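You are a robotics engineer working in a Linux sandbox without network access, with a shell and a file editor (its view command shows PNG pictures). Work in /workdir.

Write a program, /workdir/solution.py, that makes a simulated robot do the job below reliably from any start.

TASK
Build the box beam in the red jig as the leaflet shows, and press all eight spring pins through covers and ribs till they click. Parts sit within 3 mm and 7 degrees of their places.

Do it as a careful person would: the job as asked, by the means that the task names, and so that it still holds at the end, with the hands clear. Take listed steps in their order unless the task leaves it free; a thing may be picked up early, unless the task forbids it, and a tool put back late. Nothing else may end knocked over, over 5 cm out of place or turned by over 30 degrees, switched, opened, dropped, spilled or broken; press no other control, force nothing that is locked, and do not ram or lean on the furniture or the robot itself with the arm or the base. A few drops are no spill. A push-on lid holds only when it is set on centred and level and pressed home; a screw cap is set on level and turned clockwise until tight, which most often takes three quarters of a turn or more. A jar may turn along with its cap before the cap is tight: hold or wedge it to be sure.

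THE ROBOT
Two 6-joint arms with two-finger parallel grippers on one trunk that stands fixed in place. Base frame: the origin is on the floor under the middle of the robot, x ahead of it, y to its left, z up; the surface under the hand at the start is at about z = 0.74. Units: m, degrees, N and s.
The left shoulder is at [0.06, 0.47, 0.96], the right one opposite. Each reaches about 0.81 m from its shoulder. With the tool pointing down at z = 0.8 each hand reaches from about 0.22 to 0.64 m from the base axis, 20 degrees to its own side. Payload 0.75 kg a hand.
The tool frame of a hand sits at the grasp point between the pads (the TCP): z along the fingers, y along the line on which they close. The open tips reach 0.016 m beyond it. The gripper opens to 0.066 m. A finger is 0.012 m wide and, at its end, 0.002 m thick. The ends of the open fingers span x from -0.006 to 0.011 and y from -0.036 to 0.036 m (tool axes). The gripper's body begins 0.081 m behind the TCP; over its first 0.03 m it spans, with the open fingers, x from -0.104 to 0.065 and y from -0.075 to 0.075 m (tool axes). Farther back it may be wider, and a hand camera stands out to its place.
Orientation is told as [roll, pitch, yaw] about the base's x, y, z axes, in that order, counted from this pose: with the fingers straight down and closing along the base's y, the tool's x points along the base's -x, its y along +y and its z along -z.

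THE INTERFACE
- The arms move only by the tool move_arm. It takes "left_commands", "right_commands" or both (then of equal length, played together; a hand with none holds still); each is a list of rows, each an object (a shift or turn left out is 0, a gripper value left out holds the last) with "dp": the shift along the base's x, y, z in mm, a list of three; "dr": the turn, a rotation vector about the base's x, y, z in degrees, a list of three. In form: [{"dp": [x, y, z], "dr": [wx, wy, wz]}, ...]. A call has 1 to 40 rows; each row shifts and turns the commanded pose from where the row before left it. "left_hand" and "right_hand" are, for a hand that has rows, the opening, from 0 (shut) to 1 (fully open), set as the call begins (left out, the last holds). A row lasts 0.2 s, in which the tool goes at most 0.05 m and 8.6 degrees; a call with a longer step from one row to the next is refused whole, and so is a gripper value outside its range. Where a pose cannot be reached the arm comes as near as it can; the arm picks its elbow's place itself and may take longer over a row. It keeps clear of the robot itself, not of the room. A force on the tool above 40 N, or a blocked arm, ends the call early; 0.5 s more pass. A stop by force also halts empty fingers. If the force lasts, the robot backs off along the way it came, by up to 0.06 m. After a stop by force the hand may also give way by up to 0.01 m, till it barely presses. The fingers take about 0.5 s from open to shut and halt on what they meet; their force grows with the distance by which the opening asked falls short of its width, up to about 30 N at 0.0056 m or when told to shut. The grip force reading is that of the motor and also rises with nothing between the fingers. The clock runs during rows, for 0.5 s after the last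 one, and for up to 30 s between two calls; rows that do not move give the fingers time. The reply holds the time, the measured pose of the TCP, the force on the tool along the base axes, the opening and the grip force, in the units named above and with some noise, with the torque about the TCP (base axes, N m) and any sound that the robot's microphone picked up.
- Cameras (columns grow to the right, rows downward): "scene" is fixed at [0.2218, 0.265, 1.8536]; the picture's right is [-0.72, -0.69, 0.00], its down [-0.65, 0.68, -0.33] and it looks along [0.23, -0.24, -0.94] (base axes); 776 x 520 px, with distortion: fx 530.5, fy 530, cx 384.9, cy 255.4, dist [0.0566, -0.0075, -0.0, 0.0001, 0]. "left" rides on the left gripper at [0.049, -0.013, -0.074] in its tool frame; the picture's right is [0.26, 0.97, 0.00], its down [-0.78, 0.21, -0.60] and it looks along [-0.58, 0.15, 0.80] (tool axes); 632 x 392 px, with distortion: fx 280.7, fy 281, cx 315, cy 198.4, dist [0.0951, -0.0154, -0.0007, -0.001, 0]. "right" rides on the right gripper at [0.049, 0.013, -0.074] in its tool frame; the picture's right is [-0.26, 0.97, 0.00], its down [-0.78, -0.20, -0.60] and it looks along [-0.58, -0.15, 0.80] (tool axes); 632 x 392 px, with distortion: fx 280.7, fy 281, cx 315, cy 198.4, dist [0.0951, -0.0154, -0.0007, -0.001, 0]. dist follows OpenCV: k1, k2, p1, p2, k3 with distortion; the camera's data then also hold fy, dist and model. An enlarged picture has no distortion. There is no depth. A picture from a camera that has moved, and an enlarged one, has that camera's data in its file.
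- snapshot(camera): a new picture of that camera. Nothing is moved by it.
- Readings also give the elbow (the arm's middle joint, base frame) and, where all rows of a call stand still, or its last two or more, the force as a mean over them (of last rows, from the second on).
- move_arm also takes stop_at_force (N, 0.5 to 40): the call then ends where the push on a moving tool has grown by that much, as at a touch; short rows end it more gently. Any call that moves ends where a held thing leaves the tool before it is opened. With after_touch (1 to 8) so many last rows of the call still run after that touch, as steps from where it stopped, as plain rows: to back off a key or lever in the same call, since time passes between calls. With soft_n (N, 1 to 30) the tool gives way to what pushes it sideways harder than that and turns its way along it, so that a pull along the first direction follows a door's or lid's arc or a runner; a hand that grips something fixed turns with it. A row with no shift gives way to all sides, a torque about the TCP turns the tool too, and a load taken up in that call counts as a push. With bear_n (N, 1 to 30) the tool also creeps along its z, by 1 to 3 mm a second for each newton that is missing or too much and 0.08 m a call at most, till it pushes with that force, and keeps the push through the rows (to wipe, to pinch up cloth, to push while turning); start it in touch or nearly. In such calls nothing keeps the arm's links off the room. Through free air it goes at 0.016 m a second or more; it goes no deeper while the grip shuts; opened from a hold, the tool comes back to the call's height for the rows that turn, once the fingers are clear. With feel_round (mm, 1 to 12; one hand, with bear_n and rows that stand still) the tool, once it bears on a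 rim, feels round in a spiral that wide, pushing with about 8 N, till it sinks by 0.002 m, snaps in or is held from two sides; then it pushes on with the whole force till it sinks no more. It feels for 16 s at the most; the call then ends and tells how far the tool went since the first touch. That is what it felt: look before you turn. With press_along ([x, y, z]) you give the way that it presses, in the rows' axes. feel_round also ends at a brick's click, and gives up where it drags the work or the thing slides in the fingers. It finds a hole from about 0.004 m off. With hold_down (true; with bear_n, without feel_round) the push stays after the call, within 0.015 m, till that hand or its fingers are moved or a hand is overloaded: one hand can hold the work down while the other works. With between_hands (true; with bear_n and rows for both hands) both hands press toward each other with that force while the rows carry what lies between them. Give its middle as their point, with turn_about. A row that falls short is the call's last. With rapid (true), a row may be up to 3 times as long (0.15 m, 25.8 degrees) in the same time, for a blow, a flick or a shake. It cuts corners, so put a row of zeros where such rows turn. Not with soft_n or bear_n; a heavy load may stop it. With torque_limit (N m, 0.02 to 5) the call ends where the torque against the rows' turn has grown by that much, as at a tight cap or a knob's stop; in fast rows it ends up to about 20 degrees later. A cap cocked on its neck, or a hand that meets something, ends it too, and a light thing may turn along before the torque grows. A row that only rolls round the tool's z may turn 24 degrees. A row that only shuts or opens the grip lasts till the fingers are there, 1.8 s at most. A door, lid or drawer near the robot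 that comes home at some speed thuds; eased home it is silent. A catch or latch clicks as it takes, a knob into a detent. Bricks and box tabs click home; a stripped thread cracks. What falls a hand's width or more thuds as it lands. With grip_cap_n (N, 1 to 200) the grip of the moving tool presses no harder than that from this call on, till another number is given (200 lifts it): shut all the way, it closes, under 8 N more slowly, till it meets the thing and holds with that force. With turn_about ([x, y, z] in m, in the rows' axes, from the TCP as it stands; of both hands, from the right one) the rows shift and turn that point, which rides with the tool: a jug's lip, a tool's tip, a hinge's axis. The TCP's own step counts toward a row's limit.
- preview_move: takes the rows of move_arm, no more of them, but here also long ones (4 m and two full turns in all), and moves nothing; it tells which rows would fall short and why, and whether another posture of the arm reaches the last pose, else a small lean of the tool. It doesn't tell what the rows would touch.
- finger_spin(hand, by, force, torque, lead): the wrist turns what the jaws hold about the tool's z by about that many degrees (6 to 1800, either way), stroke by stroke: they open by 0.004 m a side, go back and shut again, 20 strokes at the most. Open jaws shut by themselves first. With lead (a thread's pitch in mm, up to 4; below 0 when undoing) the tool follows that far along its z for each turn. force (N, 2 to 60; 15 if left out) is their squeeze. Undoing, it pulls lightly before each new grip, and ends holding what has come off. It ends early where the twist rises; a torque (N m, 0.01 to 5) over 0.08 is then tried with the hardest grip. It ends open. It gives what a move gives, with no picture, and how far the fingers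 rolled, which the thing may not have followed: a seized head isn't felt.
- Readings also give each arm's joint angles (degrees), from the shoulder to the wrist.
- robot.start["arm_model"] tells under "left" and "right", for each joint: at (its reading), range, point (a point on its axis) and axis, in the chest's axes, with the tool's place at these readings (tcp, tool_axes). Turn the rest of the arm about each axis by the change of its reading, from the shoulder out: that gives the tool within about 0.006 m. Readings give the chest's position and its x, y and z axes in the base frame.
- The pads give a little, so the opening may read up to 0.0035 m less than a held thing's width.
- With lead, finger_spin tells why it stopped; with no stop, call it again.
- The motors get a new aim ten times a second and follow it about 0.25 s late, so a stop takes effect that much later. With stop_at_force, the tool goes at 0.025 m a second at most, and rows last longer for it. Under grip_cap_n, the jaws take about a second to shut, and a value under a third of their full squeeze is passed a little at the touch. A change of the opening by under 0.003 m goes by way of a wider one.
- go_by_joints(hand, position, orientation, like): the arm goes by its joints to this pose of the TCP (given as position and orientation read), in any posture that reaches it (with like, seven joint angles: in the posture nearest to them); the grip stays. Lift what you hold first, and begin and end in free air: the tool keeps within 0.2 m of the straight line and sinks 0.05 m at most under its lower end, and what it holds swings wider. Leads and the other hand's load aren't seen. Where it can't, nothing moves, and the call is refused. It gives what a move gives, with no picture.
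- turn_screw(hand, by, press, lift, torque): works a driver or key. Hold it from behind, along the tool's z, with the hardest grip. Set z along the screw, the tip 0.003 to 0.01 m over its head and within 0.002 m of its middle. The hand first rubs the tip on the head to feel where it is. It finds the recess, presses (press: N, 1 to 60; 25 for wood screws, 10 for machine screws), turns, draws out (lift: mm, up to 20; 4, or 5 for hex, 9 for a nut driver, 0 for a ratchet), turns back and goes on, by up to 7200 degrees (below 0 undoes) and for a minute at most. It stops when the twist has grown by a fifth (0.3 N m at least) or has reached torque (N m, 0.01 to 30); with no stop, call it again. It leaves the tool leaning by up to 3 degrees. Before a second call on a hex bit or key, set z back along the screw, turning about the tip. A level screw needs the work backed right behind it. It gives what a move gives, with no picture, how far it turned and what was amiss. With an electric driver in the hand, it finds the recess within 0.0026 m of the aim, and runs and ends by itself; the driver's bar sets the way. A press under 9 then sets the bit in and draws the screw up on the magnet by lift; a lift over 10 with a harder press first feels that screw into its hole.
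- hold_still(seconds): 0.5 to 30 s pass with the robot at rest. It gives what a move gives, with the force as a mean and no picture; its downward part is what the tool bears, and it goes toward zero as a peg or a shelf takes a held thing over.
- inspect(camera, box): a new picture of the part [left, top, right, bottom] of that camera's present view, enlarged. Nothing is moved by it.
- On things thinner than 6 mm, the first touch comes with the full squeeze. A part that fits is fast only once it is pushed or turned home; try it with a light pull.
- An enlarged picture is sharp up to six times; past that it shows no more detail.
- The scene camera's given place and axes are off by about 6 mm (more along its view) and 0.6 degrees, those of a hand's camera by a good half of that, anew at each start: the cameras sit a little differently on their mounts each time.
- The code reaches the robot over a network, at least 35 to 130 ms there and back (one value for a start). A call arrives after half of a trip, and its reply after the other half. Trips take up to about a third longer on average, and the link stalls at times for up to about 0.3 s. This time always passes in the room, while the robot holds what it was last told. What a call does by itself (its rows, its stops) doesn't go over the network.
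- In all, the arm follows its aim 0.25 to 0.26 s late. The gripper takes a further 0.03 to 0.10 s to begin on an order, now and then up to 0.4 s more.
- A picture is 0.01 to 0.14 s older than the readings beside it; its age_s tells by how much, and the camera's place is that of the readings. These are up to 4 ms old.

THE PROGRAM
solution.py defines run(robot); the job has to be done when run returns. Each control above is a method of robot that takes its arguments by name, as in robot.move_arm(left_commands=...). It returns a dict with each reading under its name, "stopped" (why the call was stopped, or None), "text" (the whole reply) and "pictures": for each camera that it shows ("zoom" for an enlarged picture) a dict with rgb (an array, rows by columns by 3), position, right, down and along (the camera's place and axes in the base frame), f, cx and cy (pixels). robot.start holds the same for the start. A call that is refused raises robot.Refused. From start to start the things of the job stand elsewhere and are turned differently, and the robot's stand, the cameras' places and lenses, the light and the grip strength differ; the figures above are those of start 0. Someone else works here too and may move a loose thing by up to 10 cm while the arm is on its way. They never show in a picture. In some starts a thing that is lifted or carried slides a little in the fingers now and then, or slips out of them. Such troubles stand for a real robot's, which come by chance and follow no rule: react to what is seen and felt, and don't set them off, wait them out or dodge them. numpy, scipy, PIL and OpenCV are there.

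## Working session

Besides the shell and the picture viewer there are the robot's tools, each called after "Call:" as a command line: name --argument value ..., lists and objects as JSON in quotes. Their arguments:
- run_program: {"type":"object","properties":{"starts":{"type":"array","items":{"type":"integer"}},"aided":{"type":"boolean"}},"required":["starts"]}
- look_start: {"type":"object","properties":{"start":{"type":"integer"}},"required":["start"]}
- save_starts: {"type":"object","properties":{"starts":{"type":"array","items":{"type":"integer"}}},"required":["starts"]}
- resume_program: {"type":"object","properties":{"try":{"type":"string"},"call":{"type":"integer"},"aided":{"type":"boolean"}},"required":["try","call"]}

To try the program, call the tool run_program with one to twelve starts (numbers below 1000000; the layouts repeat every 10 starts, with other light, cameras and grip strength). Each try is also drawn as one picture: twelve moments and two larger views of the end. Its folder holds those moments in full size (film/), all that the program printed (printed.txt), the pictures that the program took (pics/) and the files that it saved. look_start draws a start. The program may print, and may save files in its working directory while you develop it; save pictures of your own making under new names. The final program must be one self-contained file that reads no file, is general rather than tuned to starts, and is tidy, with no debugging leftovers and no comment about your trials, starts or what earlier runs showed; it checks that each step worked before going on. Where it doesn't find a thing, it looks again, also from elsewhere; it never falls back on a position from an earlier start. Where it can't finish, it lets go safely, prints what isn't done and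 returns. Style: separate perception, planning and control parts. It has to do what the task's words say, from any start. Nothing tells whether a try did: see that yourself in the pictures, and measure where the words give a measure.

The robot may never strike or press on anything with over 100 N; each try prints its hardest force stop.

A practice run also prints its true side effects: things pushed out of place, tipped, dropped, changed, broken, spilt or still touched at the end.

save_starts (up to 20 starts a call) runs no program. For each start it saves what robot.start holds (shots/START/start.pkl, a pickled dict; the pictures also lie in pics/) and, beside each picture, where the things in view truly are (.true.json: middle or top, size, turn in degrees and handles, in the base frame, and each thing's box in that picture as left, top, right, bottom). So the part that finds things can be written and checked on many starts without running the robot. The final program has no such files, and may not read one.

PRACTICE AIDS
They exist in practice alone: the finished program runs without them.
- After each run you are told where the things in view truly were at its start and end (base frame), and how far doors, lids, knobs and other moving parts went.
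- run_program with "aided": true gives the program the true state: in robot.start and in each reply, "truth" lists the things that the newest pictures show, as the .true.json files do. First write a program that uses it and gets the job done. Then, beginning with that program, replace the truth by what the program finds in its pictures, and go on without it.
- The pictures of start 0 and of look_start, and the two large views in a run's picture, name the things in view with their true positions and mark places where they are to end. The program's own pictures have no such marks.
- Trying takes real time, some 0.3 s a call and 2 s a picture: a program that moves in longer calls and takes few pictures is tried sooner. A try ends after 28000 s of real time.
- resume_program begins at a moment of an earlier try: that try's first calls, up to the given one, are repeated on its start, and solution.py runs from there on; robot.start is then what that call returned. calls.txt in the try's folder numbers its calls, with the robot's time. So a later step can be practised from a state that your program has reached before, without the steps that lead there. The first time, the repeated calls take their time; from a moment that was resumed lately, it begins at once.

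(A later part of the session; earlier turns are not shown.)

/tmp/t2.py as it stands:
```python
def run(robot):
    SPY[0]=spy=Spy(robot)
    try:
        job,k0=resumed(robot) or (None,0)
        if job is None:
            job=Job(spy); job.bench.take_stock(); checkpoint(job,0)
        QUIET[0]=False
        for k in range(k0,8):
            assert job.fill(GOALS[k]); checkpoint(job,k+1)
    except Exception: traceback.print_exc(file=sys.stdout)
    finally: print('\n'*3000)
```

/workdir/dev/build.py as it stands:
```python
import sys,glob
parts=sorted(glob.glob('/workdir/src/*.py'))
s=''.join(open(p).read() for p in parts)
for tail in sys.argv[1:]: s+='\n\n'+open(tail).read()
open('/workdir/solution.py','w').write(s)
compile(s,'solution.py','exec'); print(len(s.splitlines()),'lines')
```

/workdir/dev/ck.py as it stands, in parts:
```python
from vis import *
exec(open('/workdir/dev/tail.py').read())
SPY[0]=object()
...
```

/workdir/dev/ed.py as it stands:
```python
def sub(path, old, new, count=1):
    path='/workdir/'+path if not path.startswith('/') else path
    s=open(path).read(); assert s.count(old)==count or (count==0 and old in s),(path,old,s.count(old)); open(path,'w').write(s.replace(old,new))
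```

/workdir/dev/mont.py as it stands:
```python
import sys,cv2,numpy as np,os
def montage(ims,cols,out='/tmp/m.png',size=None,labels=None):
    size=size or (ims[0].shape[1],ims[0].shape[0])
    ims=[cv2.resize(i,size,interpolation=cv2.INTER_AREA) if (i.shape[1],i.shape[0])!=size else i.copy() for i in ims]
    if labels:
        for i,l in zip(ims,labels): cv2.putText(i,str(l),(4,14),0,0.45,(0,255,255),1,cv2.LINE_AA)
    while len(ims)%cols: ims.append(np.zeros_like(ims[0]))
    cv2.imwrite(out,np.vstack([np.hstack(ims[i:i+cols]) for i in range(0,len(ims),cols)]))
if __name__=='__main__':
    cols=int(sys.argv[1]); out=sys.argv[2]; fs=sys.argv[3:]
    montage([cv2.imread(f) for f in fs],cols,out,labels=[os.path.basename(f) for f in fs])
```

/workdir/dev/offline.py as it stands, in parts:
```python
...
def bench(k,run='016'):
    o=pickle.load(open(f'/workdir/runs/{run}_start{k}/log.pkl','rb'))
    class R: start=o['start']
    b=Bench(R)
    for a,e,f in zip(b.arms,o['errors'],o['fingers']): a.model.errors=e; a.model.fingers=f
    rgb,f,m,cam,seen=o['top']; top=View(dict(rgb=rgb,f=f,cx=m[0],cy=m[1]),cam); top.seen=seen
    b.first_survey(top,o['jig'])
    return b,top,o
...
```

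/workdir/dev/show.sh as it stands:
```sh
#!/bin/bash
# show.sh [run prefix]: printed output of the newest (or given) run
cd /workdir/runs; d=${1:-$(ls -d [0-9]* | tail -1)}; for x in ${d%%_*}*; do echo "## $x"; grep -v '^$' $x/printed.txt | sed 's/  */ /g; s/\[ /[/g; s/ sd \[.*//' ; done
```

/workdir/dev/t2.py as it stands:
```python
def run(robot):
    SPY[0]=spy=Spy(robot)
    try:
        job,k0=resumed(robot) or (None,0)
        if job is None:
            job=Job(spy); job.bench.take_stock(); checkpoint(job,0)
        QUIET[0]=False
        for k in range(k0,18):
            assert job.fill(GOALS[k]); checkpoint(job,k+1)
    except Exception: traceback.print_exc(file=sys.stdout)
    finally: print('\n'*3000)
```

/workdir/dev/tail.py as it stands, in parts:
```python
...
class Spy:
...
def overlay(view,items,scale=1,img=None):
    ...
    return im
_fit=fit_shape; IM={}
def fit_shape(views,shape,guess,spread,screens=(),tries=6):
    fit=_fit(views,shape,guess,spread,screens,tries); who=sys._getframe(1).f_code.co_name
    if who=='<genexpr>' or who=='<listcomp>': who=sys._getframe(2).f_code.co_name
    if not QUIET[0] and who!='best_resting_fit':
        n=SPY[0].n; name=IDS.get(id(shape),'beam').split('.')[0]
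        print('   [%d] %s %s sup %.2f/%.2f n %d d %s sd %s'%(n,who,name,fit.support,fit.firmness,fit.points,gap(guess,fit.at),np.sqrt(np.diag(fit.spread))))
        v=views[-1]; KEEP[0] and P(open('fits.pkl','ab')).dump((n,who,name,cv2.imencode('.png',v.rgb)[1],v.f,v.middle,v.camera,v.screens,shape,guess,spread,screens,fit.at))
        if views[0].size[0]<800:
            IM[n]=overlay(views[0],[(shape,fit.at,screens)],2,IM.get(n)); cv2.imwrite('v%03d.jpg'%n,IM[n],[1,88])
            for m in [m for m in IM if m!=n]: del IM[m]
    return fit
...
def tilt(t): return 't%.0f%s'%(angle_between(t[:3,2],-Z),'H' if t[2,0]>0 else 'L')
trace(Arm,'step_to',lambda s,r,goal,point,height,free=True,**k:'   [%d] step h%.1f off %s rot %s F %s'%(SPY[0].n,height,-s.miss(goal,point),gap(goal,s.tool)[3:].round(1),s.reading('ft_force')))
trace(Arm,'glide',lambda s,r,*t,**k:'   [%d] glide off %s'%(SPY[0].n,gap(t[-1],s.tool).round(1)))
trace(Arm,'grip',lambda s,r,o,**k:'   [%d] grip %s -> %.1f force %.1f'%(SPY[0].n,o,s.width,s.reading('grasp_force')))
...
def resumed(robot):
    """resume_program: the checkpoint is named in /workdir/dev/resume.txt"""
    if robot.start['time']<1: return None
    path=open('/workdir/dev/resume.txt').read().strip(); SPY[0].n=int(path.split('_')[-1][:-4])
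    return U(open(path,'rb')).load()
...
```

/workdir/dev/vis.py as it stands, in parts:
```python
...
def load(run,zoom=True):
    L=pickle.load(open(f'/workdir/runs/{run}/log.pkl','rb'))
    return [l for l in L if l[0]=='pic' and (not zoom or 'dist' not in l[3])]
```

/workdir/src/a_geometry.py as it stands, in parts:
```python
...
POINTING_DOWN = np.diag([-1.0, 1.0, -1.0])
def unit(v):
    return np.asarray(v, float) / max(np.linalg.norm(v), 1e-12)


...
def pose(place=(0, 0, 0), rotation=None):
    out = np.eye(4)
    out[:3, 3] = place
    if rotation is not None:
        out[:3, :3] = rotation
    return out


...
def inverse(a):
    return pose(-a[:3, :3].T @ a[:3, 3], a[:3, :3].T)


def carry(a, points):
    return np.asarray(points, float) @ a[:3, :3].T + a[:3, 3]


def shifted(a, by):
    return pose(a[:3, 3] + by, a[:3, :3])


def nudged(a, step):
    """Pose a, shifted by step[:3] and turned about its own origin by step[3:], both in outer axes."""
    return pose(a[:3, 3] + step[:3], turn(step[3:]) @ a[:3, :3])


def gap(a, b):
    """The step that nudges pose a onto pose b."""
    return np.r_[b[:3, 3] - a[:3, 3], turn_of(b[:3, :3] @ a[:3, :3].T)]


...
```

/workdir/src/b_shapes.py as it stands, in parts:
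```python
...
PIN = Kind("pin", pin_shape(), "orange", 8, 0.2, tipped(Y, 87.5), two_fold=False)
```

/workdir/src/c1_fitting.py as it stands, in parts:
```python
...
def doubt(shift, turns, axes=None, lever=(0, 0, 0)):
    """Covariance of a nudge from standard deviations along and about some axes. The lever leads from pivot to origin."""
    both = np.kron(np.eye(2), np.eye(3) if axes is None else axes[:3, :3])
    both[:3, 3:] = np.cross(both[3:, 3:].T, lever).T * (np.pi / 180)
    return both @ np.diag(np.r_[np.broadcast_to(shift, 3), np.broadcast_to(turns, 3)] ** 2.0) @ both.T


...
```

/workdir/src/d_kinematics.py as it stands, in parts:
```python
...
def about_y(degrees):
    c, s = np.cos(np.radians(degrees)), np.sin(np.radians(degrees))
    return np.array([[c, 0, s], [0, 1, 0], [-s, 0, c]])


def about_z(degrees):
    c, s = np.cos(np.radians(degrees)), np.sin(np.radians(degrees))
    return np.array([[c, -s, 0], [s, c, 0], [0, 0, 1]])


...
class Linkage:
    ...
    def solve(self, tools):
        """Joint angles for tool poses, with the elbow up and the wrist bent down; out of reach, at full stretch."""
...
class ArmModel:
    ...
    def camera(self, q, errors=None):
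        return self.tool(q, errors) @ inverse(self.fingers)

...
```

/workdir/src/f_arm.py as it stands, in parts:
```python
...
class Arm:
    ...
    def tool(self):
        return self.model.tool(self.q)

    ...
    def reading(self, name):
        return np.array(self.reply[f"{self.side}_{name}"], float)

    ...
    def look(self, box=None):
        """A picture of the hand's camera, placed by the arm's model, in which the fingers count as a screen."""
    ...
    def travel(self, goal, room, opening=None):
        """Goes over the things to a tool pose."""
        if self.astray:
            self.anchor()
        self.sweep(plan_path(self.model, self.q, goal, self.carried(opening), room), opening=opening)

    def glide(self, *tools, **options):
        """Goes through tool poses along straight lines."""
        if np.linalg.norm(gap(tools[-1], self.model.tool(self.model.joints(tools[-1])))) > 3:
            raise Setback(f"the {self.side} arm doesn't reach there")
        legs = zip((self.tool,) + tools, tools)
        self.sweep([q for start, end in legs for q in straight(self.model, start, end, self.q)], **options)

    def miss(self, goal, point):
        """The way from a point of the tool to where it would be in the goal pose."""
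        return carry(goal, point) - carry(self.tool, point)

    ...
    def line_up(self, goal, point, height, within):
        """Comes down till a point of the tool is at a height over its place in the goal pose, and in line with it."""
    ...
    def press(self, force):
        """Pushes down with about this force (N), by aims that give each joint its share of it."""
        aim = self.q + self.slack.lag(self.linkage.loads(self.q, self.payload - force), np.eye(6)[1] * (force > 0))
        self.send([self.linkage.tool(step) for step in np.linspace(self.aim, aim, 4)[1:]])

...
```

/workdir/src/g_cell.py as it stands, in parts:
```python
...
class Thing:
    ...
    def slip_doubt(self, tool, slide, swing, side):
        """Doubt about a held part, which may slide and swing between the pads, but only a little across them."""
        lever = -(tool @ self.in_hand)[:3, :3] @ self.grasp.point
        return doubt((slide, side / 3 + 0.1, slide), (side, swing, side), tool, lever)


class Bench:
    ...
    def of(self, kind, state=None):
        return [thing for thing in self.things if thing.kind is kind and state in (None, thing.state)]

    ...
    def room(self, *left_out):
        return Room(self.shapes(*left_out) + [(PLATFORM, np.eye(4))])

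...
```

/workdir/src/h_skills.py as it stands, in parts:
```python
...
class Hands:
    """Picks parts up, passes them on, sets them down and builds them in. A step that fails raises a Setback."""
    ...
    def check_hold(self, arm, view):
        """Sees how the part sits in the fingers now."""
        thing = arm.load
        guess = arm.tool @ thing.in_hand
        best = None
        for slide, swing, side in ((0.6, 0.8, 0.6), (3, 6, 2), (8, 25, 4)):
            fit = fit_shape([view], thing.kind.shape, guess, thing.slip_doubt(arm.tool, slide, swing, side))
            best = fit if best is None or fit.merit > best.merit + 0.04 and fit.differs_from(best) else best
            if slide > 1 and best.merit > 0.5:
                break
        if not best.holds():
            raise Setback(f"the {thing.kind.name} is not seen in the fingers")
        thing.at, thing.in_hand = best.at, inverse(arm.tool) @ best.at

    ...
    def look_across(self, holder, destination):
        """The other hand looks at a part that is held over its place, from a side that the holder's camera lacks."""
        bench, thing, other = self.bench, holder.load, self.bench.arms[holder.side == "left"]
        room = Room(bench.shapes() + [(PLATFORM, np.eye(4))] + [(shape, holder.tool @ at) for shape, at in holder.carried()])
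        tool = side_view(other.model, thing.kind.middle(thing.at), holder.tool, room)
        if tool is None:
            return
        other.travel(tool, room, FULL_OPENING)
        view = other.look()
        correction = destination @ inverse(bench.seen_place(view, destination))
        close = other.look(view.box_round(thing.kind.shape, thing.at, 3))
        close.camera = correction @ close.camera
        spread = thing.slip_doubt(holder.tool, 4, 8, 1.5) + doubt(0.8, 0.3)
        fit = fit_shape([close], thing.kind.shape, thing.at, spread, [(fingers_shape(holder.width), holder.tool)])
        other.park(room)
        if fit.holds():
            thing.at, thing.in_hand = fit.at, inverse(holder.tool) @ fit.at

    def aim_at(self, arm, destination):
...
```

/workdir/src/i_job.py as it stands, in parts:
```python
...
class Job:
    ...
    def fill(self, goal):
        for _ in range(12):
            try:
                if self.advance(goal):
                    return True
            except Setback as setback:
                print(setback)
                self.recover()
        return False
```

```bash
cd /workdir; cat > /tmp/e.py <<'E'
import sys; sys.path.insert(0,'/workdir/dev')
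from ed import sub
sub('src/h_skills.py','''        guess = arm.tool @ thing.in_hand
        best = None
''','''        guess, best = arm.tool @ thing.in_hand, None
        screens = [(other.kind.shape, other.at) for other in self.bench.things if other.state == "set"]
''')
sub('src/h_skills.py','''thing.slip_doubt(arm.tool, slide, swing, side))''','''thing.slip_doubt(arm.tool, slide, swing, side), screens)''')
sub('src/h_skills.py','''        spread = thing.slip_doubt(holder.tool, 4, 8, 1.5) + doubt(0.8, 0.3)
''','''        slip, sight = thing.slip_doubt(holder.tool, 4, 8, 1.0), np.r_[unit(thing.at[:3, 3] - close.camera[:3, 3]), 0, 0, 0]
        spread = slip + doubt(0.6, 0.3) + 9 * np.outer(sight, sight)
''')
sub('src/h_skills.py','''            thing.at, thing.in_hand = fit.at, inverse(holder.tool) @ fit.at
''','''            thing.at = nudged(thing.at, slip @ np.linalg.solve(spread, gap(thing.at, fit.at)))
            thing.in_hand = inverse(holder.tool) @ thing.at
''')
sub('dev/tail.py','''    if not QUIET[0] and who!='best_resting_fit':
''','''    if who=='check_hold': HOLD.append(fit)
    elif not QUIET[0] and who!='best_resting_fit':
''')
sub('dev/tail.py','''_fit=fit_shape; IM={}
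''','''_fit=fit_shape; IM={}; HOLD=[]
def f1(v): return '['+' '.join('%.1f'%x for x in v)+']'
_hold=Hands.check_hold
def check_hold(s,arm,view):
    HOLD.clear(); th=arm.load; guess=arm.tool@th.in_hand
    try: return _hold(s,arm,view)
    finally:
        at=arm.tool@th.in_hand; k=min(range(len(HOLD)),key=lambda k:np.linalg.norm(gap(HOLD[k].at,at))); n=SPY[0].n
        print('   [%d] hold #%d %s d %s'%(n,k,' '.join('%.2f/%.2f'%(f.support,f.firmness) for f in HOLD),f1(gap(guess,HOLD[k].at))))
        IM[n]=overlay(view,[(th.kind.shape,HOLD[k].at,[(o.kind.shape,o.at) for o in s.bench.things if o.state=='set'])],2,IM.get(n)); cv2.imwrite('v%03d.jpg'%n,IM[n],[1,88])
Hands.check_hold=check_hold
''')
sub('dev/tail.py','''print('   [%d] %s %s sup %.2f/%.2f n %d d %s sd %s'%(n,who,name,fit.support,fit.firmness,fit.points,gap(guess,fit.at),np.sqrt(np.diag(fit.spread))))''',
'''print('   [%d] %s %.2f/%.2f n%d d %s'%(n,who,fit.support,fit.firmness,fit.points,f1(gap(guess,fit.at))))''')
sub('dev/tail.py','''step h%.1f off %s rot %s F %s'%(SPY[0].n,height,-s.miss(goal,point),gap(goal,s.tool)[3:].round(1),s.reading('ft_force')))''',
'''step h%.0f %s rot %.1f'%(SPY[0].n,height,f1(-s.miss(goal,point)),np.linalg.norm(gap(goal,s.tool)[3:])))''')
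sub('dev/tail.py','''glide off %s'%(SPY[0].n,gap(t[-1],s.tool).round(1)))''','''glide %s'%(SPY[0].n,f1(gap(t[-1],s.tool))))''')
E
python3 /tmp/e.py; echo /workdir/runs/031_start1/ck_299.pkl > dev/resume.txt
sed -i 's/for _ in range(12):/for _ in range(7):/' src/i_job.py
sed -i 's/for k in range(k0,18)/for k in range(k0,11)/' dev/t2.py
python3 dev/build.py dev/tail.py dev/t2.py
```

```text
2171 lines
```

Call:
resume_program --try "031_start1" --call 299 --aided true

```text
start 1: the program ran to its end; ended at 739 s after 46 calls; force stops 0; side effects: none; picture: runs/032_start1/film.png
truly, at the start (base frame, m): notched channel middle [0.409, 0.086, 0.763], turned 93.0 degrees; flanged rib middle [0.609, 0.102, 0.759], turned -9.0 degrees; flanged rib middle [0.663, 0.263, 0.759], turned -86.0 degrees; flanged rib middle [0.638, 0.185, 0.759], turned -18.0 degrees; flanged rib middle [0.389, 0.315, 0.759], turned -66.0 degrees; baffle plate middle [0.545, 0.33, 0.779], turned -90.0 degrees; baffle plate middle [0.545, 0.29, 0.779], turned -90.0 degrees; baffle plate middle [0.545, 0.25, 0.779], turned -90.0 degrees; hat cover middle [0.674, -0.314, 0.748], turned 42.0 degrees; hat cover middle [0.626, -0.079, 0.748], turned 102.0 degrees; spring pin middle [0.398, -0.255, 0.746], turned -31.0 degrees; spring pin middle [0.325, -0.301, 0.746], turned 120.0 degrees; spring pin middle [0.523, -0.183, 0.746], turned -101.0 degrees; spring pin middle [0.277, -0.172, 0.746], turned 118.0 degrees; spring pin middle [0.321, -0.018, 0.746], turned 91.0 degrees; spring pin middle [0.436, -0.108, 0.746], turned 10.0 degrees
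truly, at the end (base frame, m): notched channel middle [0.505, 0.01, 0.773], turned 90.0 degrees; flanged rib middle [0.505, -0.085, 0.771], turned 90.0 degrees; flanged rib middle [0.505, 0.105, 0.771], turned -89.0 degrees; flanged rib middle [0.505, -0.022, 0.771], turned -90.0 degrees; flanged rib middle [0.505, 0.044, 0.771], turned 90.0 degrees; baffle plate middle [0.505, -0.118, 0.785], turned 90.0 degrees; baffle plate middle [0.505, 0.01, 0.785], turned -90.0 degrees; baffle plate middle [0.504, 0.139, 0.785], turned -90.0 degrees; hat cover middle [0.504, 0.075, 0.798], turned 90.0 degrees; hat cover middle [0.626, -0.079, 0.748], turned 102.0 degrees; spring pin middle [0.398, -0.255, 0.746], turned -31.0 degrees; spring pin middle [0.325, -0.301, 0.746], turned 120.0 degrees; spring pin middle [0.523, -0.183, 0.746], turned -101.0 degrees; spring pin middle [0.277, -0.172, 0.746], turned 118.0 degrees; spring pin middle [0.321, -0.018, 0.746], turned 91.0 degrees; spring pin middle [0.436, -0.108, 0.746], turned 10.0 degrees
```

```bash
cd /workdir; dev/show.sh | grep -v glide | cut -c1-200
```

```text
## 032_start1
PICK cover [679. -314. 748.] by right t32L o35 w15 sk0 cost 0.1 final False
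 [301] recognise 0.71/0.65 n198 d [-2.6 -3.8 -2.0 -0.2 0.2 -0.4]
 [303] step h4 [0.2 -0.4 5.1] rot 0.8
 [304] step h0 [-0.3 -0.5 -1.3] rot 0.4
 [305] grip 0 -> 15.5 force 32.8
 [307] hold #0 0.61/0.58 0.60/0.57 d [-0.1 -0.0 -0.5 0.3 0.1 -0.1]
SET DOWN [341. 110. 740.] t32L
 [310] hold #0 0.58/0.55 0.58/0.55 d [0.0 0.0 0.1 0.1 -0.1 0.0]
 [312] step h3 [0.8 -0.4 2.0] rot 0.3
 [313] step h-1 [1.3 0.5 1.0] rot 0.3
 [314] grip 35 -> 34.6 force 0.1
PICK cover [342. 110. 748.] by left t25H o35 w15 sk0 cost 0.0 final True
 [320] recognise 0.68/0.59 n333 d [0.1 -0.9 -1.2 0.3 0.1 0.3]
 [322] step h4 [-0.4 -0.6 3.9] rot 0.8
 [323] step h0 [0.0 -0.8 -0.0] rot 1.0
 [324] grip 0 -> 15.4 force 32.7
 [326] hold #0 0.64/0.62 0.65/0.63 d [-0.2 -0.2 0.2 0.2 -0.4 0.4]
BUILD IN cover [64. 0. 40.] by left t26H bend 53
 [328] hold #0 0.66/0.65 0.68/0.67 d [-0.0 -0.1 0.3 -0.2 -0.7 -0.2]
 [328] seen_place 0.79/0.79 n17 d [0.8 0.0 0.2 -0.0 -0.0 0.0]
 [330] step h45 [-0.2 0.6 43.8] rot 0.2
 [331] step h41 [-0.9 0.3 39.3] rot 0.2
 [332] hold #0 0.67/0.64 0.67/0.65 d [-0.2 0.0 0.1 -0.1 -0.4 0.5]
 [332] seen_place 0.78/0.64 n52 d [0.7 -0.2 0.4 0.0 -0.0 0.0]
 [333] step h34 [-0.8 0.4 33.3] rot 0.5
 [334] step h28 [0.8 -0.6 29.7] rot 0.6
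 [335] step h26 [0.8 0.9 26.1] rot 0.4
 [336] step h18 [0.8 -0.4 19.2] rot 0.8
 [338] hold #0 0.65/0.64 0.67/0.66 d [0.3 0.0 0.0 0.0 -0.1 -0.6]
 [338] seen_place 0.77/0.75 n112 d [0.4 -0.2 0.1 0.0 -0.2 0.1]
 [339] step h10 [0.6 -0.5 10.3] rot 0.7
 [340] step h6 [0.8 -0.1 6.7] rot 1.1
 [341] step h4 [3.1 0.2 4.9] rot 0.4
 [342] step h2 [3.0 0.2 5.2] rot 0.9
 [343] grip 35 -> 34.6 force 0.0
 [345] seen_place 0.75/0.57 n205 d [0.3 0.1 0.5 0.0 -0.2 0.2]
 [345] check_set 0.71/0.67 n266 d [-0.7 0.6 -1.3 0.2 -0.6 0.1]
=== checkpoint call 345 (goal 9) t=739 cpu=4
Traceback (most recent call last):
 File "solution.py", line 2169, in run
 assert job.fill(GOALS[k]); checkpoint(job,k+1)
 ~~~~~~~~^^^^^^^^^^
 File "solution.py", line 2058, in fill
 if self.advance(goal):
 ~~~~~~~~~~~~^^^^^^
 File "solution.py", line 2036, in advance
 move, thing = min(((move, thing) for move, thing in moves if move), key=lambda pair: pair[0].rank())
 ~~~^^^^^^^^^^^^^^^^^^^^^^^^^^^^^^^^^^^^^^^^^^^^^^^^^^^^^^^^^^^^^^^^^^^^^^^^^^^^^^^^^^^
ValueError: min() iterable argument is empty
```

```bash
cd /workdir; echo /workdir/runs/032_start1/ck_345.pkl > dev/resume.txt
sed -i 's/for k in range(k0,11)/for k in (10,11)/' dev/t2.py
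python3 dev/build.py dev/tail.py dev/t2.py
```

```text
2171 lines
```

Call:
resume_program --try "032_start1" --call 345 --aided true

```text
start 1: the program ran to its end; ended at 947 s after 135 calls; force stops 0; side effects: beam pin on the floor; beam pin is still touched; picture: runs/033_start1/film.png
truly, at the start (base frame, m): notched channel middle [0.409, 0.086, 0.763], turned 93.0 degrees; flanged rib middle [0.609, 0.102, 0.759], turned -9.0 degrees; flanged rib middle [0.663, 0.263, 0.759], turned -86.0 degrees; flanged rib middle [0.638, 0.185, 0.759], turned -18.0 degrees; flanged rib middle [0.389, 0.315, 0.759], turned -66.0 degrees; baffle plate middle [0.545, 0.33, 0.779], turned -90.0 degrees; baffle plate middle [0.545, 0.29, 0.779], turned -90.0 degrees; baffle plate middle [0.545, 0.25, 0.779], turned -90.0 degrees; hat cover middle [0.674, -0.314, 0.748], turned 42.0 degrees; hat cover middle [0.626, -0.079, 0.748], turned 102.0 degrees; spring pin middle [0.398, -0.255, 0.746], turned -31.0 degrees; spring pin middle [0.325, -0.301, 0.746], turned 120.0 degrees; spring pin middle [0.523, -0.183, 0.746], turned -101.0 degrees; spring pin middle [0.277, -0.172, 0.746], turned 118.0 degrees; spring pin middle [0.321, -0.018, 0.746], turned 91.0 degrees; spring pin middle [0.436, -0.108, 0.746], turned 10.0 degrees
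truly, at the end (base frame, m): notched channel middle [0.505, 0.01, 0.773], turned 90.0 degrees; flanged rib middle [0.505, -0.085, 0.771], turned 90.0 degrees; flanged rib middle [0.505, -0.023, 0.771], turned -90.0 degrees; baffle plate middle [0.505, -0.118, 0.785], turned 90.0 degrees; baffle plate middle [0.505, 0.01, 0.785], turned -90.0 degrees; baffle plate middle [0.505, 0.138, 0.785], turned -90.0 degrees; hat cover middle [0.505, 0.074, 0.798], turned 90.0 degrees; hat cover middle [0.626, -0.079, 0.748], turned 102.0 degrees; spring pin middle [0.398, -0.255, 0.746], turned -31.0 degrees; spring pin middle [0.521, 0.104, 0.807], turned 113.0 degrees; spring pin middle [0.523, -0.183, 0.746], turned -101.0 degrees; spring pin middle [0.488, 0.105, 0.803], turned 114.0 degrees; spring pin middle [0.321, -0.018, 0.746], turned 91.0 degrees; spring pin middle [0.436, -0.108, 0.746], turned 10.0 degrees; spring pin middle [0.124, 0.725, 1.003], turned -10.0 degrees; spring pin middle [0.133, -0.726, 0.006], turned -170.0 degrees
```

```bash
cd /workdir; dev/show.sh | grep -v glide | cut -c1-200
```

```text
## 033_start1
PICK pin [325. -114. 746.] by left t34L o32 w12 sk0 cost 0.4 final True
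 [347] recognise 0.44/0.37 n93 d [-0.8 3.2 -0.5 -0.0 -0.0 1.6]
 [347] recognise 0.25/0.22 n91 d [-1.4 2.2 0.1 1.0 0.0 1.2]
 [349] step h4 [-0.0 0.5 3.7] rot 0.2
 [350] step h0 [-0.3 -1.1 -0.1] rot 0.2
 [351] grip 0 -> 12.7 force 32.9
 [353] hold #0 0.36/0.31 0.48/0.44 0.50/0.47 d [0.0 -0.4 0.2 0.1 -0.0 0.2]
the pin is not seen in the fingers
 [355] hold #0 0.35/0.31 0.45/0.41 0.47/0.43 d [0.0 -0.4 0.3 0.1 -0.0 0.1]
SURVEY cov[628 -80 749] pin[451 -203 746] pin[324 -111 746]LOST pin[402 -259 746] pin[330 -306 746] pin[281 -178 746] pin[323 -23 747] pin[439 -112 746] pin[527 -185 746]
PICK pin [330. -306. 746.] by right t34H o32 w12 sk0 cost 1.7 final True
 [371] recognise 0.45/0.39 n102 d [-3.8 2.3 -0.4 0.1 -0.1 -3.9]
 [371] recognise 0.32/0.25 n101 d [-1.4 0.6 -0.2 -0.2 0.3 -2.3]
 [373] step h4 [-1.2 -0.6 3.1] rot 0.8
 [374] step h0 [-1.8 -1.0 -0.1] rot 0.4
 [375] grip 0 -> 12.7 force 33.4
 [377] hold #2 0.43/0.40 0.49/0.44 0.51/0.49 d [-1.9 -0.1 -0.4 -1.6 2.7 -2.2]
BUILD IN pin [94. -16.5 35. ] by right t57L bend 38
 [380] hold #0 0.54/0.52 0.56/0.54 d [0.2 -0.2 -0.2 -0.2 -0.1 0.0]
 [380] seen_place 0.38/0.07 n153 d [1.2 -0.4 1.0 -0.1 -0.0 0.1]
 [382] step h15 [-0.2 0.4 15.6] rot 0.4
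 [383] step h11 [0.7 1.5 11.6] rot 0.5
 [385] step h15 [0.3 -1.4 14.1] rot 0.4
 [386] step h11 [0.6 -0.3 10.1] rot 0.4
 [387] hold #0 0.54/0.54 0.56/0.55 d [0.2 0.1 -0.0 -0.0 -0.1 0.0]
 [387] seen_place 0.54/0.50 n147 d [1.3 0.3 1.2 -0.3 0.1 0.2]
 [388] step h8 [0.3 -0.1 8.0] rot 0.2
 [389] step h4 [1.3 -0.8 6.2] rot 0.2
 [390] step h0 [1.3 0.5 2.6] rot 0.3
 press 3 [1.82 0.54 1.78] [2. 3.6 3.6]
 press 6 [1.17 0.22 -0.78] [-2.7 -4.9 6.9]
 press 10 [0.85 0.07 -2.89] [2.9 5.6 9. ]
 press 14 [1.2 0.46 -3.57] [-0.6 1.4 17.5]
 press 18 [1.48 0.8 -3.64] [-3.8 -2.9 23.9]
 press 23 [1.6 1.03 -3.89] [-7.4 -11. 33.7]
 [398] grip 16 -> 15.4 force 0.1
 [400] seen_place 0.49/0.42 n18 d [0.9 -0.9 0.4 0.0 0.0 -0.0]
 [400] check_set 0.47/0.45 n89 d [0.2 0.0 -1.2 0.6 0.5 -0.0]
=== checkpoint call 400 (goal 11) t=830 cpu=8
PICK pin [451. -203. 746.] by right t39L o32 w12 sk0 cost 0.8 final True
 [402] recognise 0.50/0.44 n98 d [-2.7 0.7 -0.3 -0.1 -0.3 -0.5]
 [402] recognise 0.27/0.19 n96 d [-1.6 -1.6 0.1 0.0 1.1 5.7]
 [404] step h4 [0.6 1.1 3.7] rot 0.1
 [405] step h0 [0.5 1.0 -0.0] rot 0.8
 [406] grip 0 -> 12.4 force 32.8
 [408] hold #0 0.34/0.31 0.46/0.44 0.48/0.47 d [0.4 -0.2 0.6 0.0 0.3 -0.2]
the pin is not seen in the fingers
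 [410] hold #0 0.32/0.30 0.42/0.37 0.43/0.39 d [0.6 -0.1 0.6 0.1 0.4 -0.1]
SURVEY cov[628 -80 749] pin[449 -202 746]LOST pin[324 -111 746]LOST pin[402 -259 746] pin[281 -178 746] pin[323 -23 747] pin[439 -112 746] pin[527 -185 746]
PICK pin [281. -178. 746.] by right t34H o32 w12 sk0 cost 1.0 final True
 [424] move_arm: heard: thud
 [426] recognise 0.47/0.41 n94 d [-2.3 2.3 -0.2 -0.0 0.0 -1.1]
 [426] recognise 0.34/0.24 n88 d [-1.5 2.7 -0.2 -0.1 0.2 1.4]
 [428] step h4 [0.5 -0.2 3.2] rot 0.3
 [429] step h0 [0.9 -0.3 -0.4] rot 0.2
 [430] grip 0 -> 12.8 force 33.0
 [432] hold #1 0.37/0.31 0.49/0.40 0.52/0.42 d [-1.6 0.5 -1.5 0.7 -1.0 -2.3]
BUILD IN pin [94. 16.5 35. ] by right t52L bend 41
 [435] hold #0 0.51/0.47 0.52/0.49 0.53/0.49 d [0.1 -0.2 -0.2 -0.2 -0.1 -0.0]
 [435] seen_place 0.48/0.22 n191 d [1.1 -0.9 1.7 -0.1 0.1 0.0]
 [437] step h15 [1.3 -0.9 17.1] rot 0.7
 [438] step h11 [0.7 -1.2 10.7] rot 0.9
 [440] step h15 [-0.5 -0.5 13.9] rot 0.5
 [441] step h11 [0.1 0.6 11.6] rot 0.5
 [442] hold #0 0.55/0.50 0.56/0.51 d [-0.1 -0.0 -0.1 -0.0 0.2 -0.0]
 [442] seen_place 0.53/0.24 n257 d [1.0 -0.4 1.8 -0.2 -0.3 0.1]
 [443] step h8 [0.4 0.1 7.7] rot 0.2
 [444] step h4 [0.5 -0.1 4.0] rot 0.4
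 [445] step h0 [0.8 0.2 3.0] rot 0.3
the pin doesn't find its hole, 3 mm short
 [447] hold #0 0.50/0.45 0.57/0.51 0.57/0.51 d [0.6 0.2 0.2 0.0 -0.4 0.0]
BUILD IN pin [94. 16.5 35. ] by right t52L bend 42
 [449] hold #0 0.50/0.46 0.52/0.49 0.52/0.50 d [0.3 -0.0 -0.1 -0.0 -0.3 0.0]
 [449] seen_place 0.48/0.25 n202 d [1.0 -0.9 1.6 -0.1 0.0 0.0]
 [451] step h15 [0.2 -0.7 14.8] rot 0.5
 [452] step h11 [0.2 0.1 11.5] rot 0.6
 [453] hold #0 0.55/0.50 0.55/0.50 d [0.1 0.1 -0.2 0.1 -0.1 0.0]
 [453] seen_place 0.51/0.22 n259 d [1.1 -0.2 1.6 -0.2 -0.2 0.1]
 [454] step h8 [0.6 0.8 9.1] rot 0.6
 [455] step h4 [0.1 0.6 4.7] rot 0.5
 [456] step h0 [0.5 1.1 3.0] rot 0.6
the pin doesn't find its hole, 3 mm short
 [458] hold #0 0.54/0.48 0.59/0.51 d [0.6 -0.0 0.1 -0.2 -0.4 0.0]
BUILD IN pin [94. 16.5 35. ] by right t51L bend 42
 [460] hold #0 0.51/0.47 0.54/0.50 0.53/0.49 d [0.4 -0.0 -0.1 -0.1 -0.3 0.0]
 [460] seen_place 0.45/0.16 n182 d [1.0 -1.0 1.6 -0.1 0.0 0.0]
 [462] step h15 [0.5 -1.1 14.7] rot 0.5
 [463] step h11 [-0.8 0.3 10.9] rot 0.7
 [465] step h15 [-0.2 -0.7 14.4] rot 0.4
 [466] step h11 [-0.3 0.2 10.9] rot 0.4
 [467] hold #0 0.54/0.51 0.55/0.50 d [0.1 0.1 -0.1 -0.0 -0.1 0.0]
 [467] seen_place 0.51/0.21 n260 d [1.1 -0.3 1.6 -0.2 -0.2 0.1]
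 [468] step h8 [-0.4 0.7 8.3] rot 0.5
 [469] step h4 [0.2 1.4 3.7] rot 0.2
 [470] step h0 [0.9 1.5 2.5] rot 0.6
 press 3 [0.91 1.51 2.28] [-4.7 -9.1 5.6]
 press 6 [0.66 1.28 0.61] [-2.7 -4.2 7.1]
 press 10 [0.16 0.84 -2.07] [-0.5 0.6 9.7]
 press 14 [-0.07 0.42 -5.98] [-2.1 -4.1 16.1]
 press 18 [-0.08 -0.09 -9.55] [0.4 0.3 20.7]
 press 23 [-0.11 -0.37 -11.86] [-9.7 -16.1 30.6]
 [478] grip 16 -> 16.3 force 0.0
 [480] seen_place 0.41/0.18 n170 d [1.6 -0.8 2.0 -0.1 0.1 0.1]
 [480] check_set 0.45/0.41 n96 d [-1.2 -0.8 -3.0 -0.1 -1.7 0.0]
=== checkpoint call 480 (goal 12) t=947 cpu=15
```

```bash
cd /workdir/runs/033_start1; python3 ../../dev/mont.py 2 /tmp/m.png v408.jpg v467.jpg v400.jpg v480.jpg; python3 -c "
import cv2; a=cv2.imread('/tmp/m.png'); cv2.imwrite('/tmp/m.png',cv2.resize(a,None,fx=0.75,fy=0.75,interpolation=cv2.INTER_AREA))"; ls film pics | head -30
```

```text
film:
00_650s.png
01_685s.png
02_685s.png
03_723s.png
04_767s.png
05_767s.png
06_808s.png
07_808s.png
08_857s.png
09_903s.png
10_903s.png
11_947s.png

pics:
393_left.json
393_left.png
395_left.json
395_left.png
401_left.json
401_left.png
403_left.json
403_left.png
407_zoom.json
407_zoom.png
408_zoom.json
408_zoom.png
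409_zoom.json
409_zoom.png
410_zoom.json
```

View /tmp/m.png

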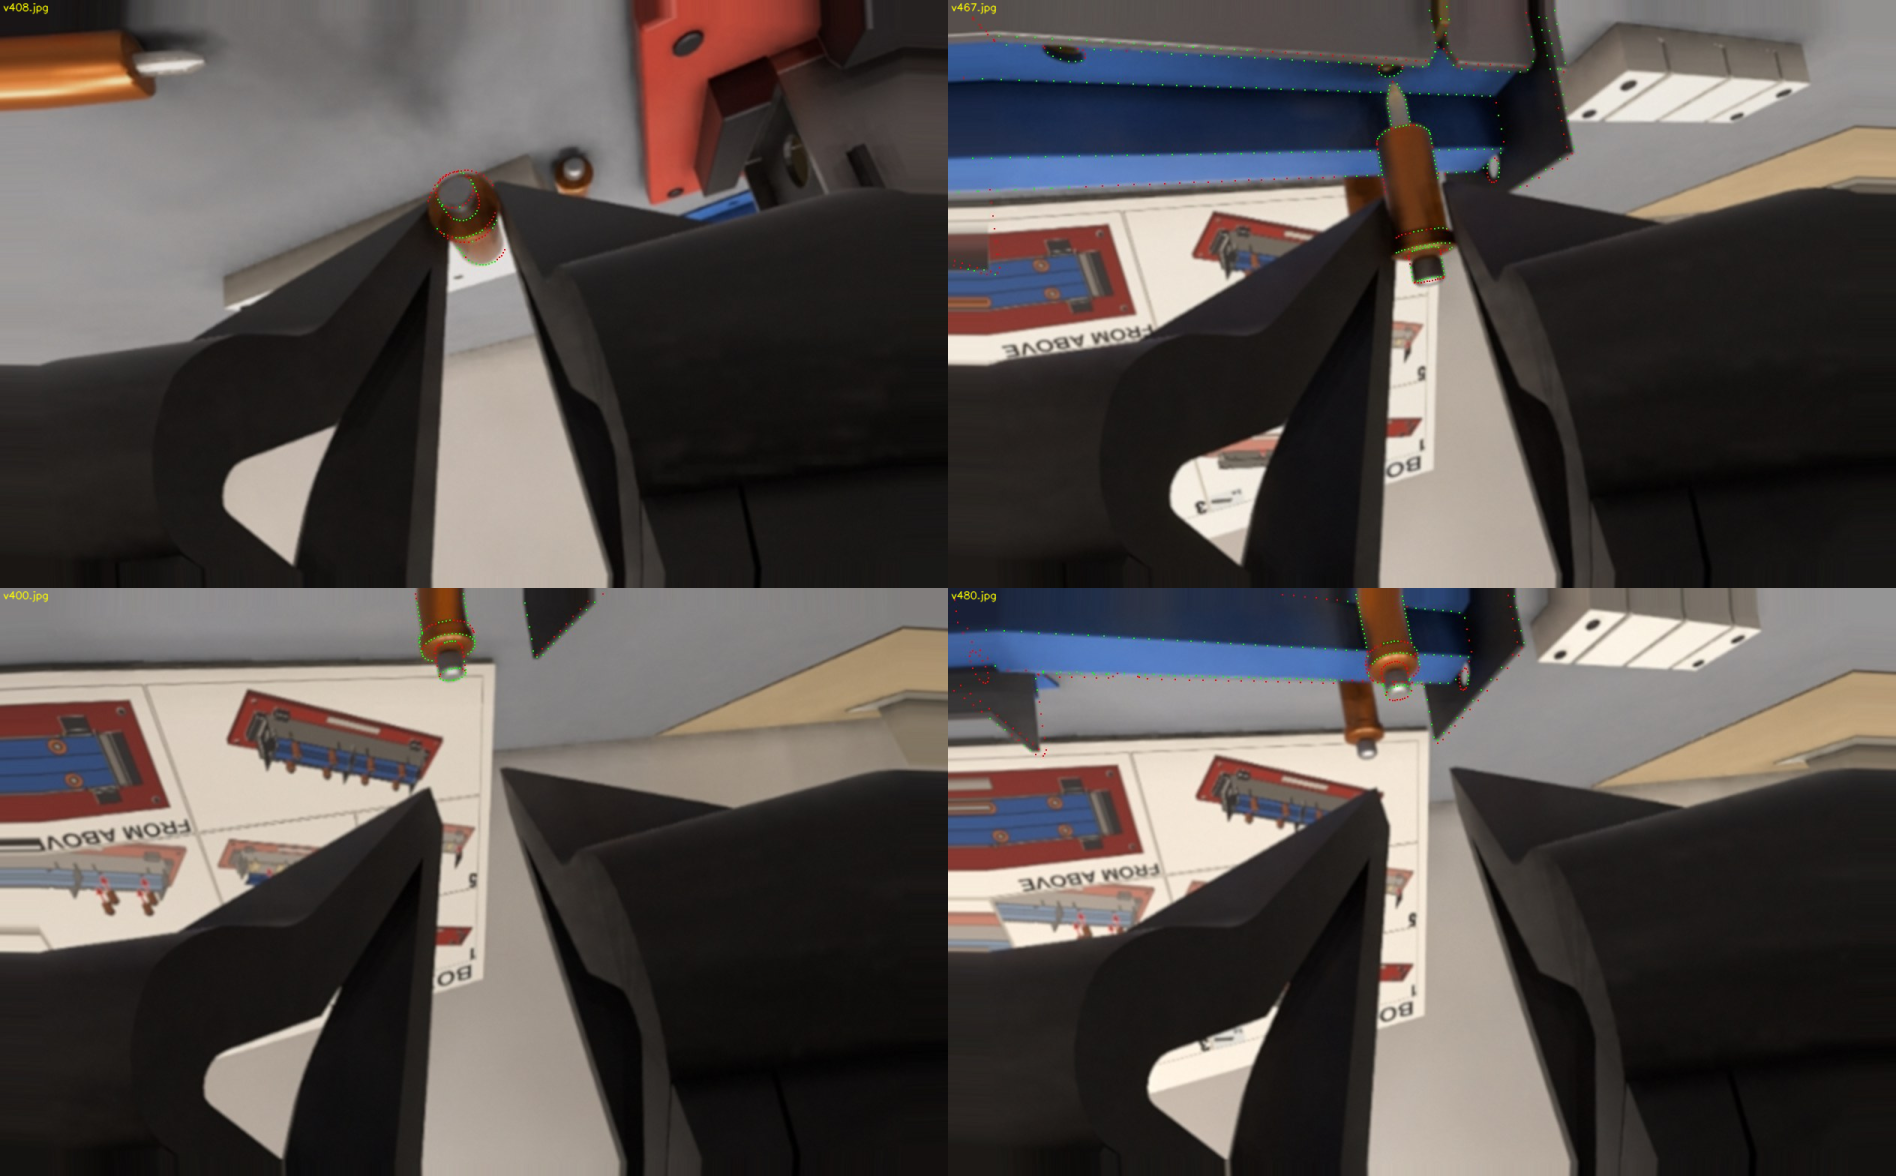

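```bash
cd /workdir; ls shots shots/* | head -20; python3 - <<'E'
import json,glob
f=sorted(glob.glob('/workdir/shots/*/pics/*scene*.true.json')+glob.glob('/workdir/shots/*/*scene*.true.json'))[0]
d=json.load(open(f)); print(f); 
d=d if isinstance(d,list) else d.get('things',d)
seen=set()
for t in d:
    n=t.get('name') or t.get('thing')
    if n not in seen: seen.add(n); print(t)
E
ls runs/033_start1/pics | tail -5
```

```text
shots:
0
1
2
3
4
5
6
7
8
9

shots/0:
pics
start.pkl

shots/1:
pics
start.pkl

/workdir/shots/0/pics/000_scene.true.json
{'name': 'notched channel', 'centre': [0.418, 0.064, 0.763], 'size': [0.27, 0.054, 0.046], 'yaw': -90.0, 'tilt': 0, 'foot_top_z': [0.74, 0.786], 'box': [322, 269, 419, 362]}
{'name': 'flanged rib', 'centre': [0.489, 0.151, 0.759], 'size': [0.018, 0.06, 0.038], 'yaw': -4.0, 'tilt': 0, 'foot_top_z': [0.74, 0.778], 'box': [313, 298, 339, 324]}
{'name': 'baffle plate', 'centre': [0.595, 0.43, 0.779], 'size': [0.002, 0.06, 0.066], 'yaw': -90.0, 'tilt': 0, 'foot_top_z': [0.746, 0.812], 'box': [168, 360, 198, 386]}
{'name': 'hat cover', 'centre': [0.352, -0.183, 0.748], 'size': [0.125, 0.049, 0.017], 'yaw': -13.0, 'tilt': 0, 'foot_top_z': [0.74, 0.757], 'box': [451, 222, 502, 271]}
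{'name': 'spring pin', 'centre': [0.413, -0.269, 0.746], 'size': [0.014, 0.014, 0.045], 'yaw': -16.0, 'tilt': 87, 'foot_top_z': [0.738, 0.754]}
512_right.png
519_right.json
519_right.png
532_right.json
532_right.png
```

View /workdir/runs/033_start1/film/11_947s.png

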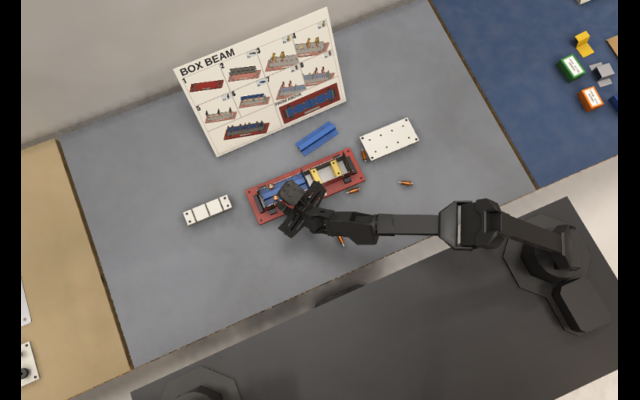

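```bash
cd /workdir; echo /workdir/runs/033_start1/ck_480.pkl > dev/resume.txt
cat > dev/t3.py <<'E'
def pins(spy,arm):
    arm.look(); print('   truth',[(t['centre'],t['tilt'],t['foot_top_z']) for t in spy.truth if 'pin' in t['name'] and 0.78<t['centre'][2]<0.85])
def run(robot):
    SPY[0]=spy=Spy(robot)
    try:
        job,k0=resumed(robot); QUIET[0]=False
        b=job.bench; arm=b.arms[1]
        for th in b.of(PIN,'set')[::-1]:
            top=carry(th.at,45*Z); print('TOP',top)
            away=top-arm.linkage.shoulder
            rot=about_z(np.degrees(np.arctan2(away[1],away[0])))@about_y(-45)@POINTING_DOWN@about_z(180)
            point=np.array([7.5,0,16.])
            tool=pose(top-rot@point,rot)
            arm.travel(shifted(tool,30*Z),b.room(),0); pins(spy,arm)
            arm.line_up(tool,point,5,0.8); pins(spy,arm)
            for f in (0,3,6,10,15,20,25,30,36):
                try: arm.press(f)
                except Setback as e: print(e); break
                print('   press',f,f1(-arm.miss(tool,point)),arm.reading('ft_force'))
                if f in (6,15,25,36): pins(spy,arm)
            print(arm.reply['text'])
            arm.glide(shifted(arm.tool,30*Z)); pins(spy,arm)
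    except Exception: traceback.print_exc(file=sys.stdout)
    finally: print('\n'*3000)
E
python3 dev/build.py dev/tail.py dev/t3.py
```

```text
2184 lines
```

Call:
resume_program --try "033_start1" --call 480 --aided true

```text
start 1: the program ran to its end; ended at 998 s after 36 calls; force stops 2, the hardest at 40 N; side effects: beam pin on the floor; beam pin is still touched; picture: runs/034_start1/film.png
truly, at the start (base frame, m): notched channel middle [0.409, 0.086, 0.763], turned 93.0 degrees; flanged rib middle [0.609, 0.102, 0.759], turned -9.0 degrees; flanged rib middle [0.663, 0.263, 0.759], turned -86.0 degrees; flanged rib middle [0.638, 0.185, 0.759], turned -18.0 degrees; flanged rib middle [0.389, 0.315, 0.759], turned -66.0 degrees; baffle plate middle [0.545, 0.33, 0.779], turned -90.0 degrees; baffle plate middle [0.545, 0.29, 0.779], turned -90.0 degrees; baffle plate middle [0.545, 0.25, 0.779], turned -90.0 degrees; hat cover middle [0.674, -0.314, 0.748], turned 42.0 degrees; hat cover middle [0.626, -0.079, 0.748], turned 102.0 degrees; spring pin middle [0.398, -0.255, 0.746], turned -31.0 degrees; spring pin middle [0.325, -0.301, 0.746], turned 120.0 degrees; spring pin middle [0.523, -0.183, 0.746], turned -101.0 degrees; spring pin middle [0.277, -0.172, 0.746], turned 118.0 degrees; spring pin middle [0.321, -0.018, 0.746], turned 91.0 degrees; spring pin middle [0.436, -0.108, 0.746], turned 10.0 degrees
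truly, at the end (base frame, m): notched channel middle [0.505, 0.01, 0.773], turned 90.0 degrees; flanged rib middle [0.506, -0.085, 0.771], turned 90.0 degrees; flanged rib middle [0.505, 0.106, 0.771], turned -90.0 degrees; flanged rib middle [0.505, -0.022, 0.771], turned -90.0 degrees; flanged rib middle [0.506, 0.044, 0.771], turned 90.0 degrees; baffle plate middle [0.506, -0.118, 0.785], turned 90.0 degrees; baffle plate middle [0.506, 0.01, 0.785], turned -90.0 degrees; baffle plate middle [0.505, 0.139, 0.785], turned -90.0 degrees; hat cover middle [0.506, 0.075, 0.798], turned 90.0 degrees; hat cover middle [0.626, -0.079, 0.748], turned 102.0 degrees; spring pin middle [0.398, -0.255, 0.746], turned -31.0 degrees; spring pin middle [0.524, 0.093, 0.798], turned 1.0 degrees; spring pin middle [0.523, -0.183, 0.746], turned -101.0 degrees; spring pin middle [0.489, 0.105, 0.803], turned 110.0 degrees; spring pin middle [0.321, -0.018, 0.746], turned 91.0 degrees; leaflet middle [0.789, 0.005, 0.873], turned -88.0 degrees
```

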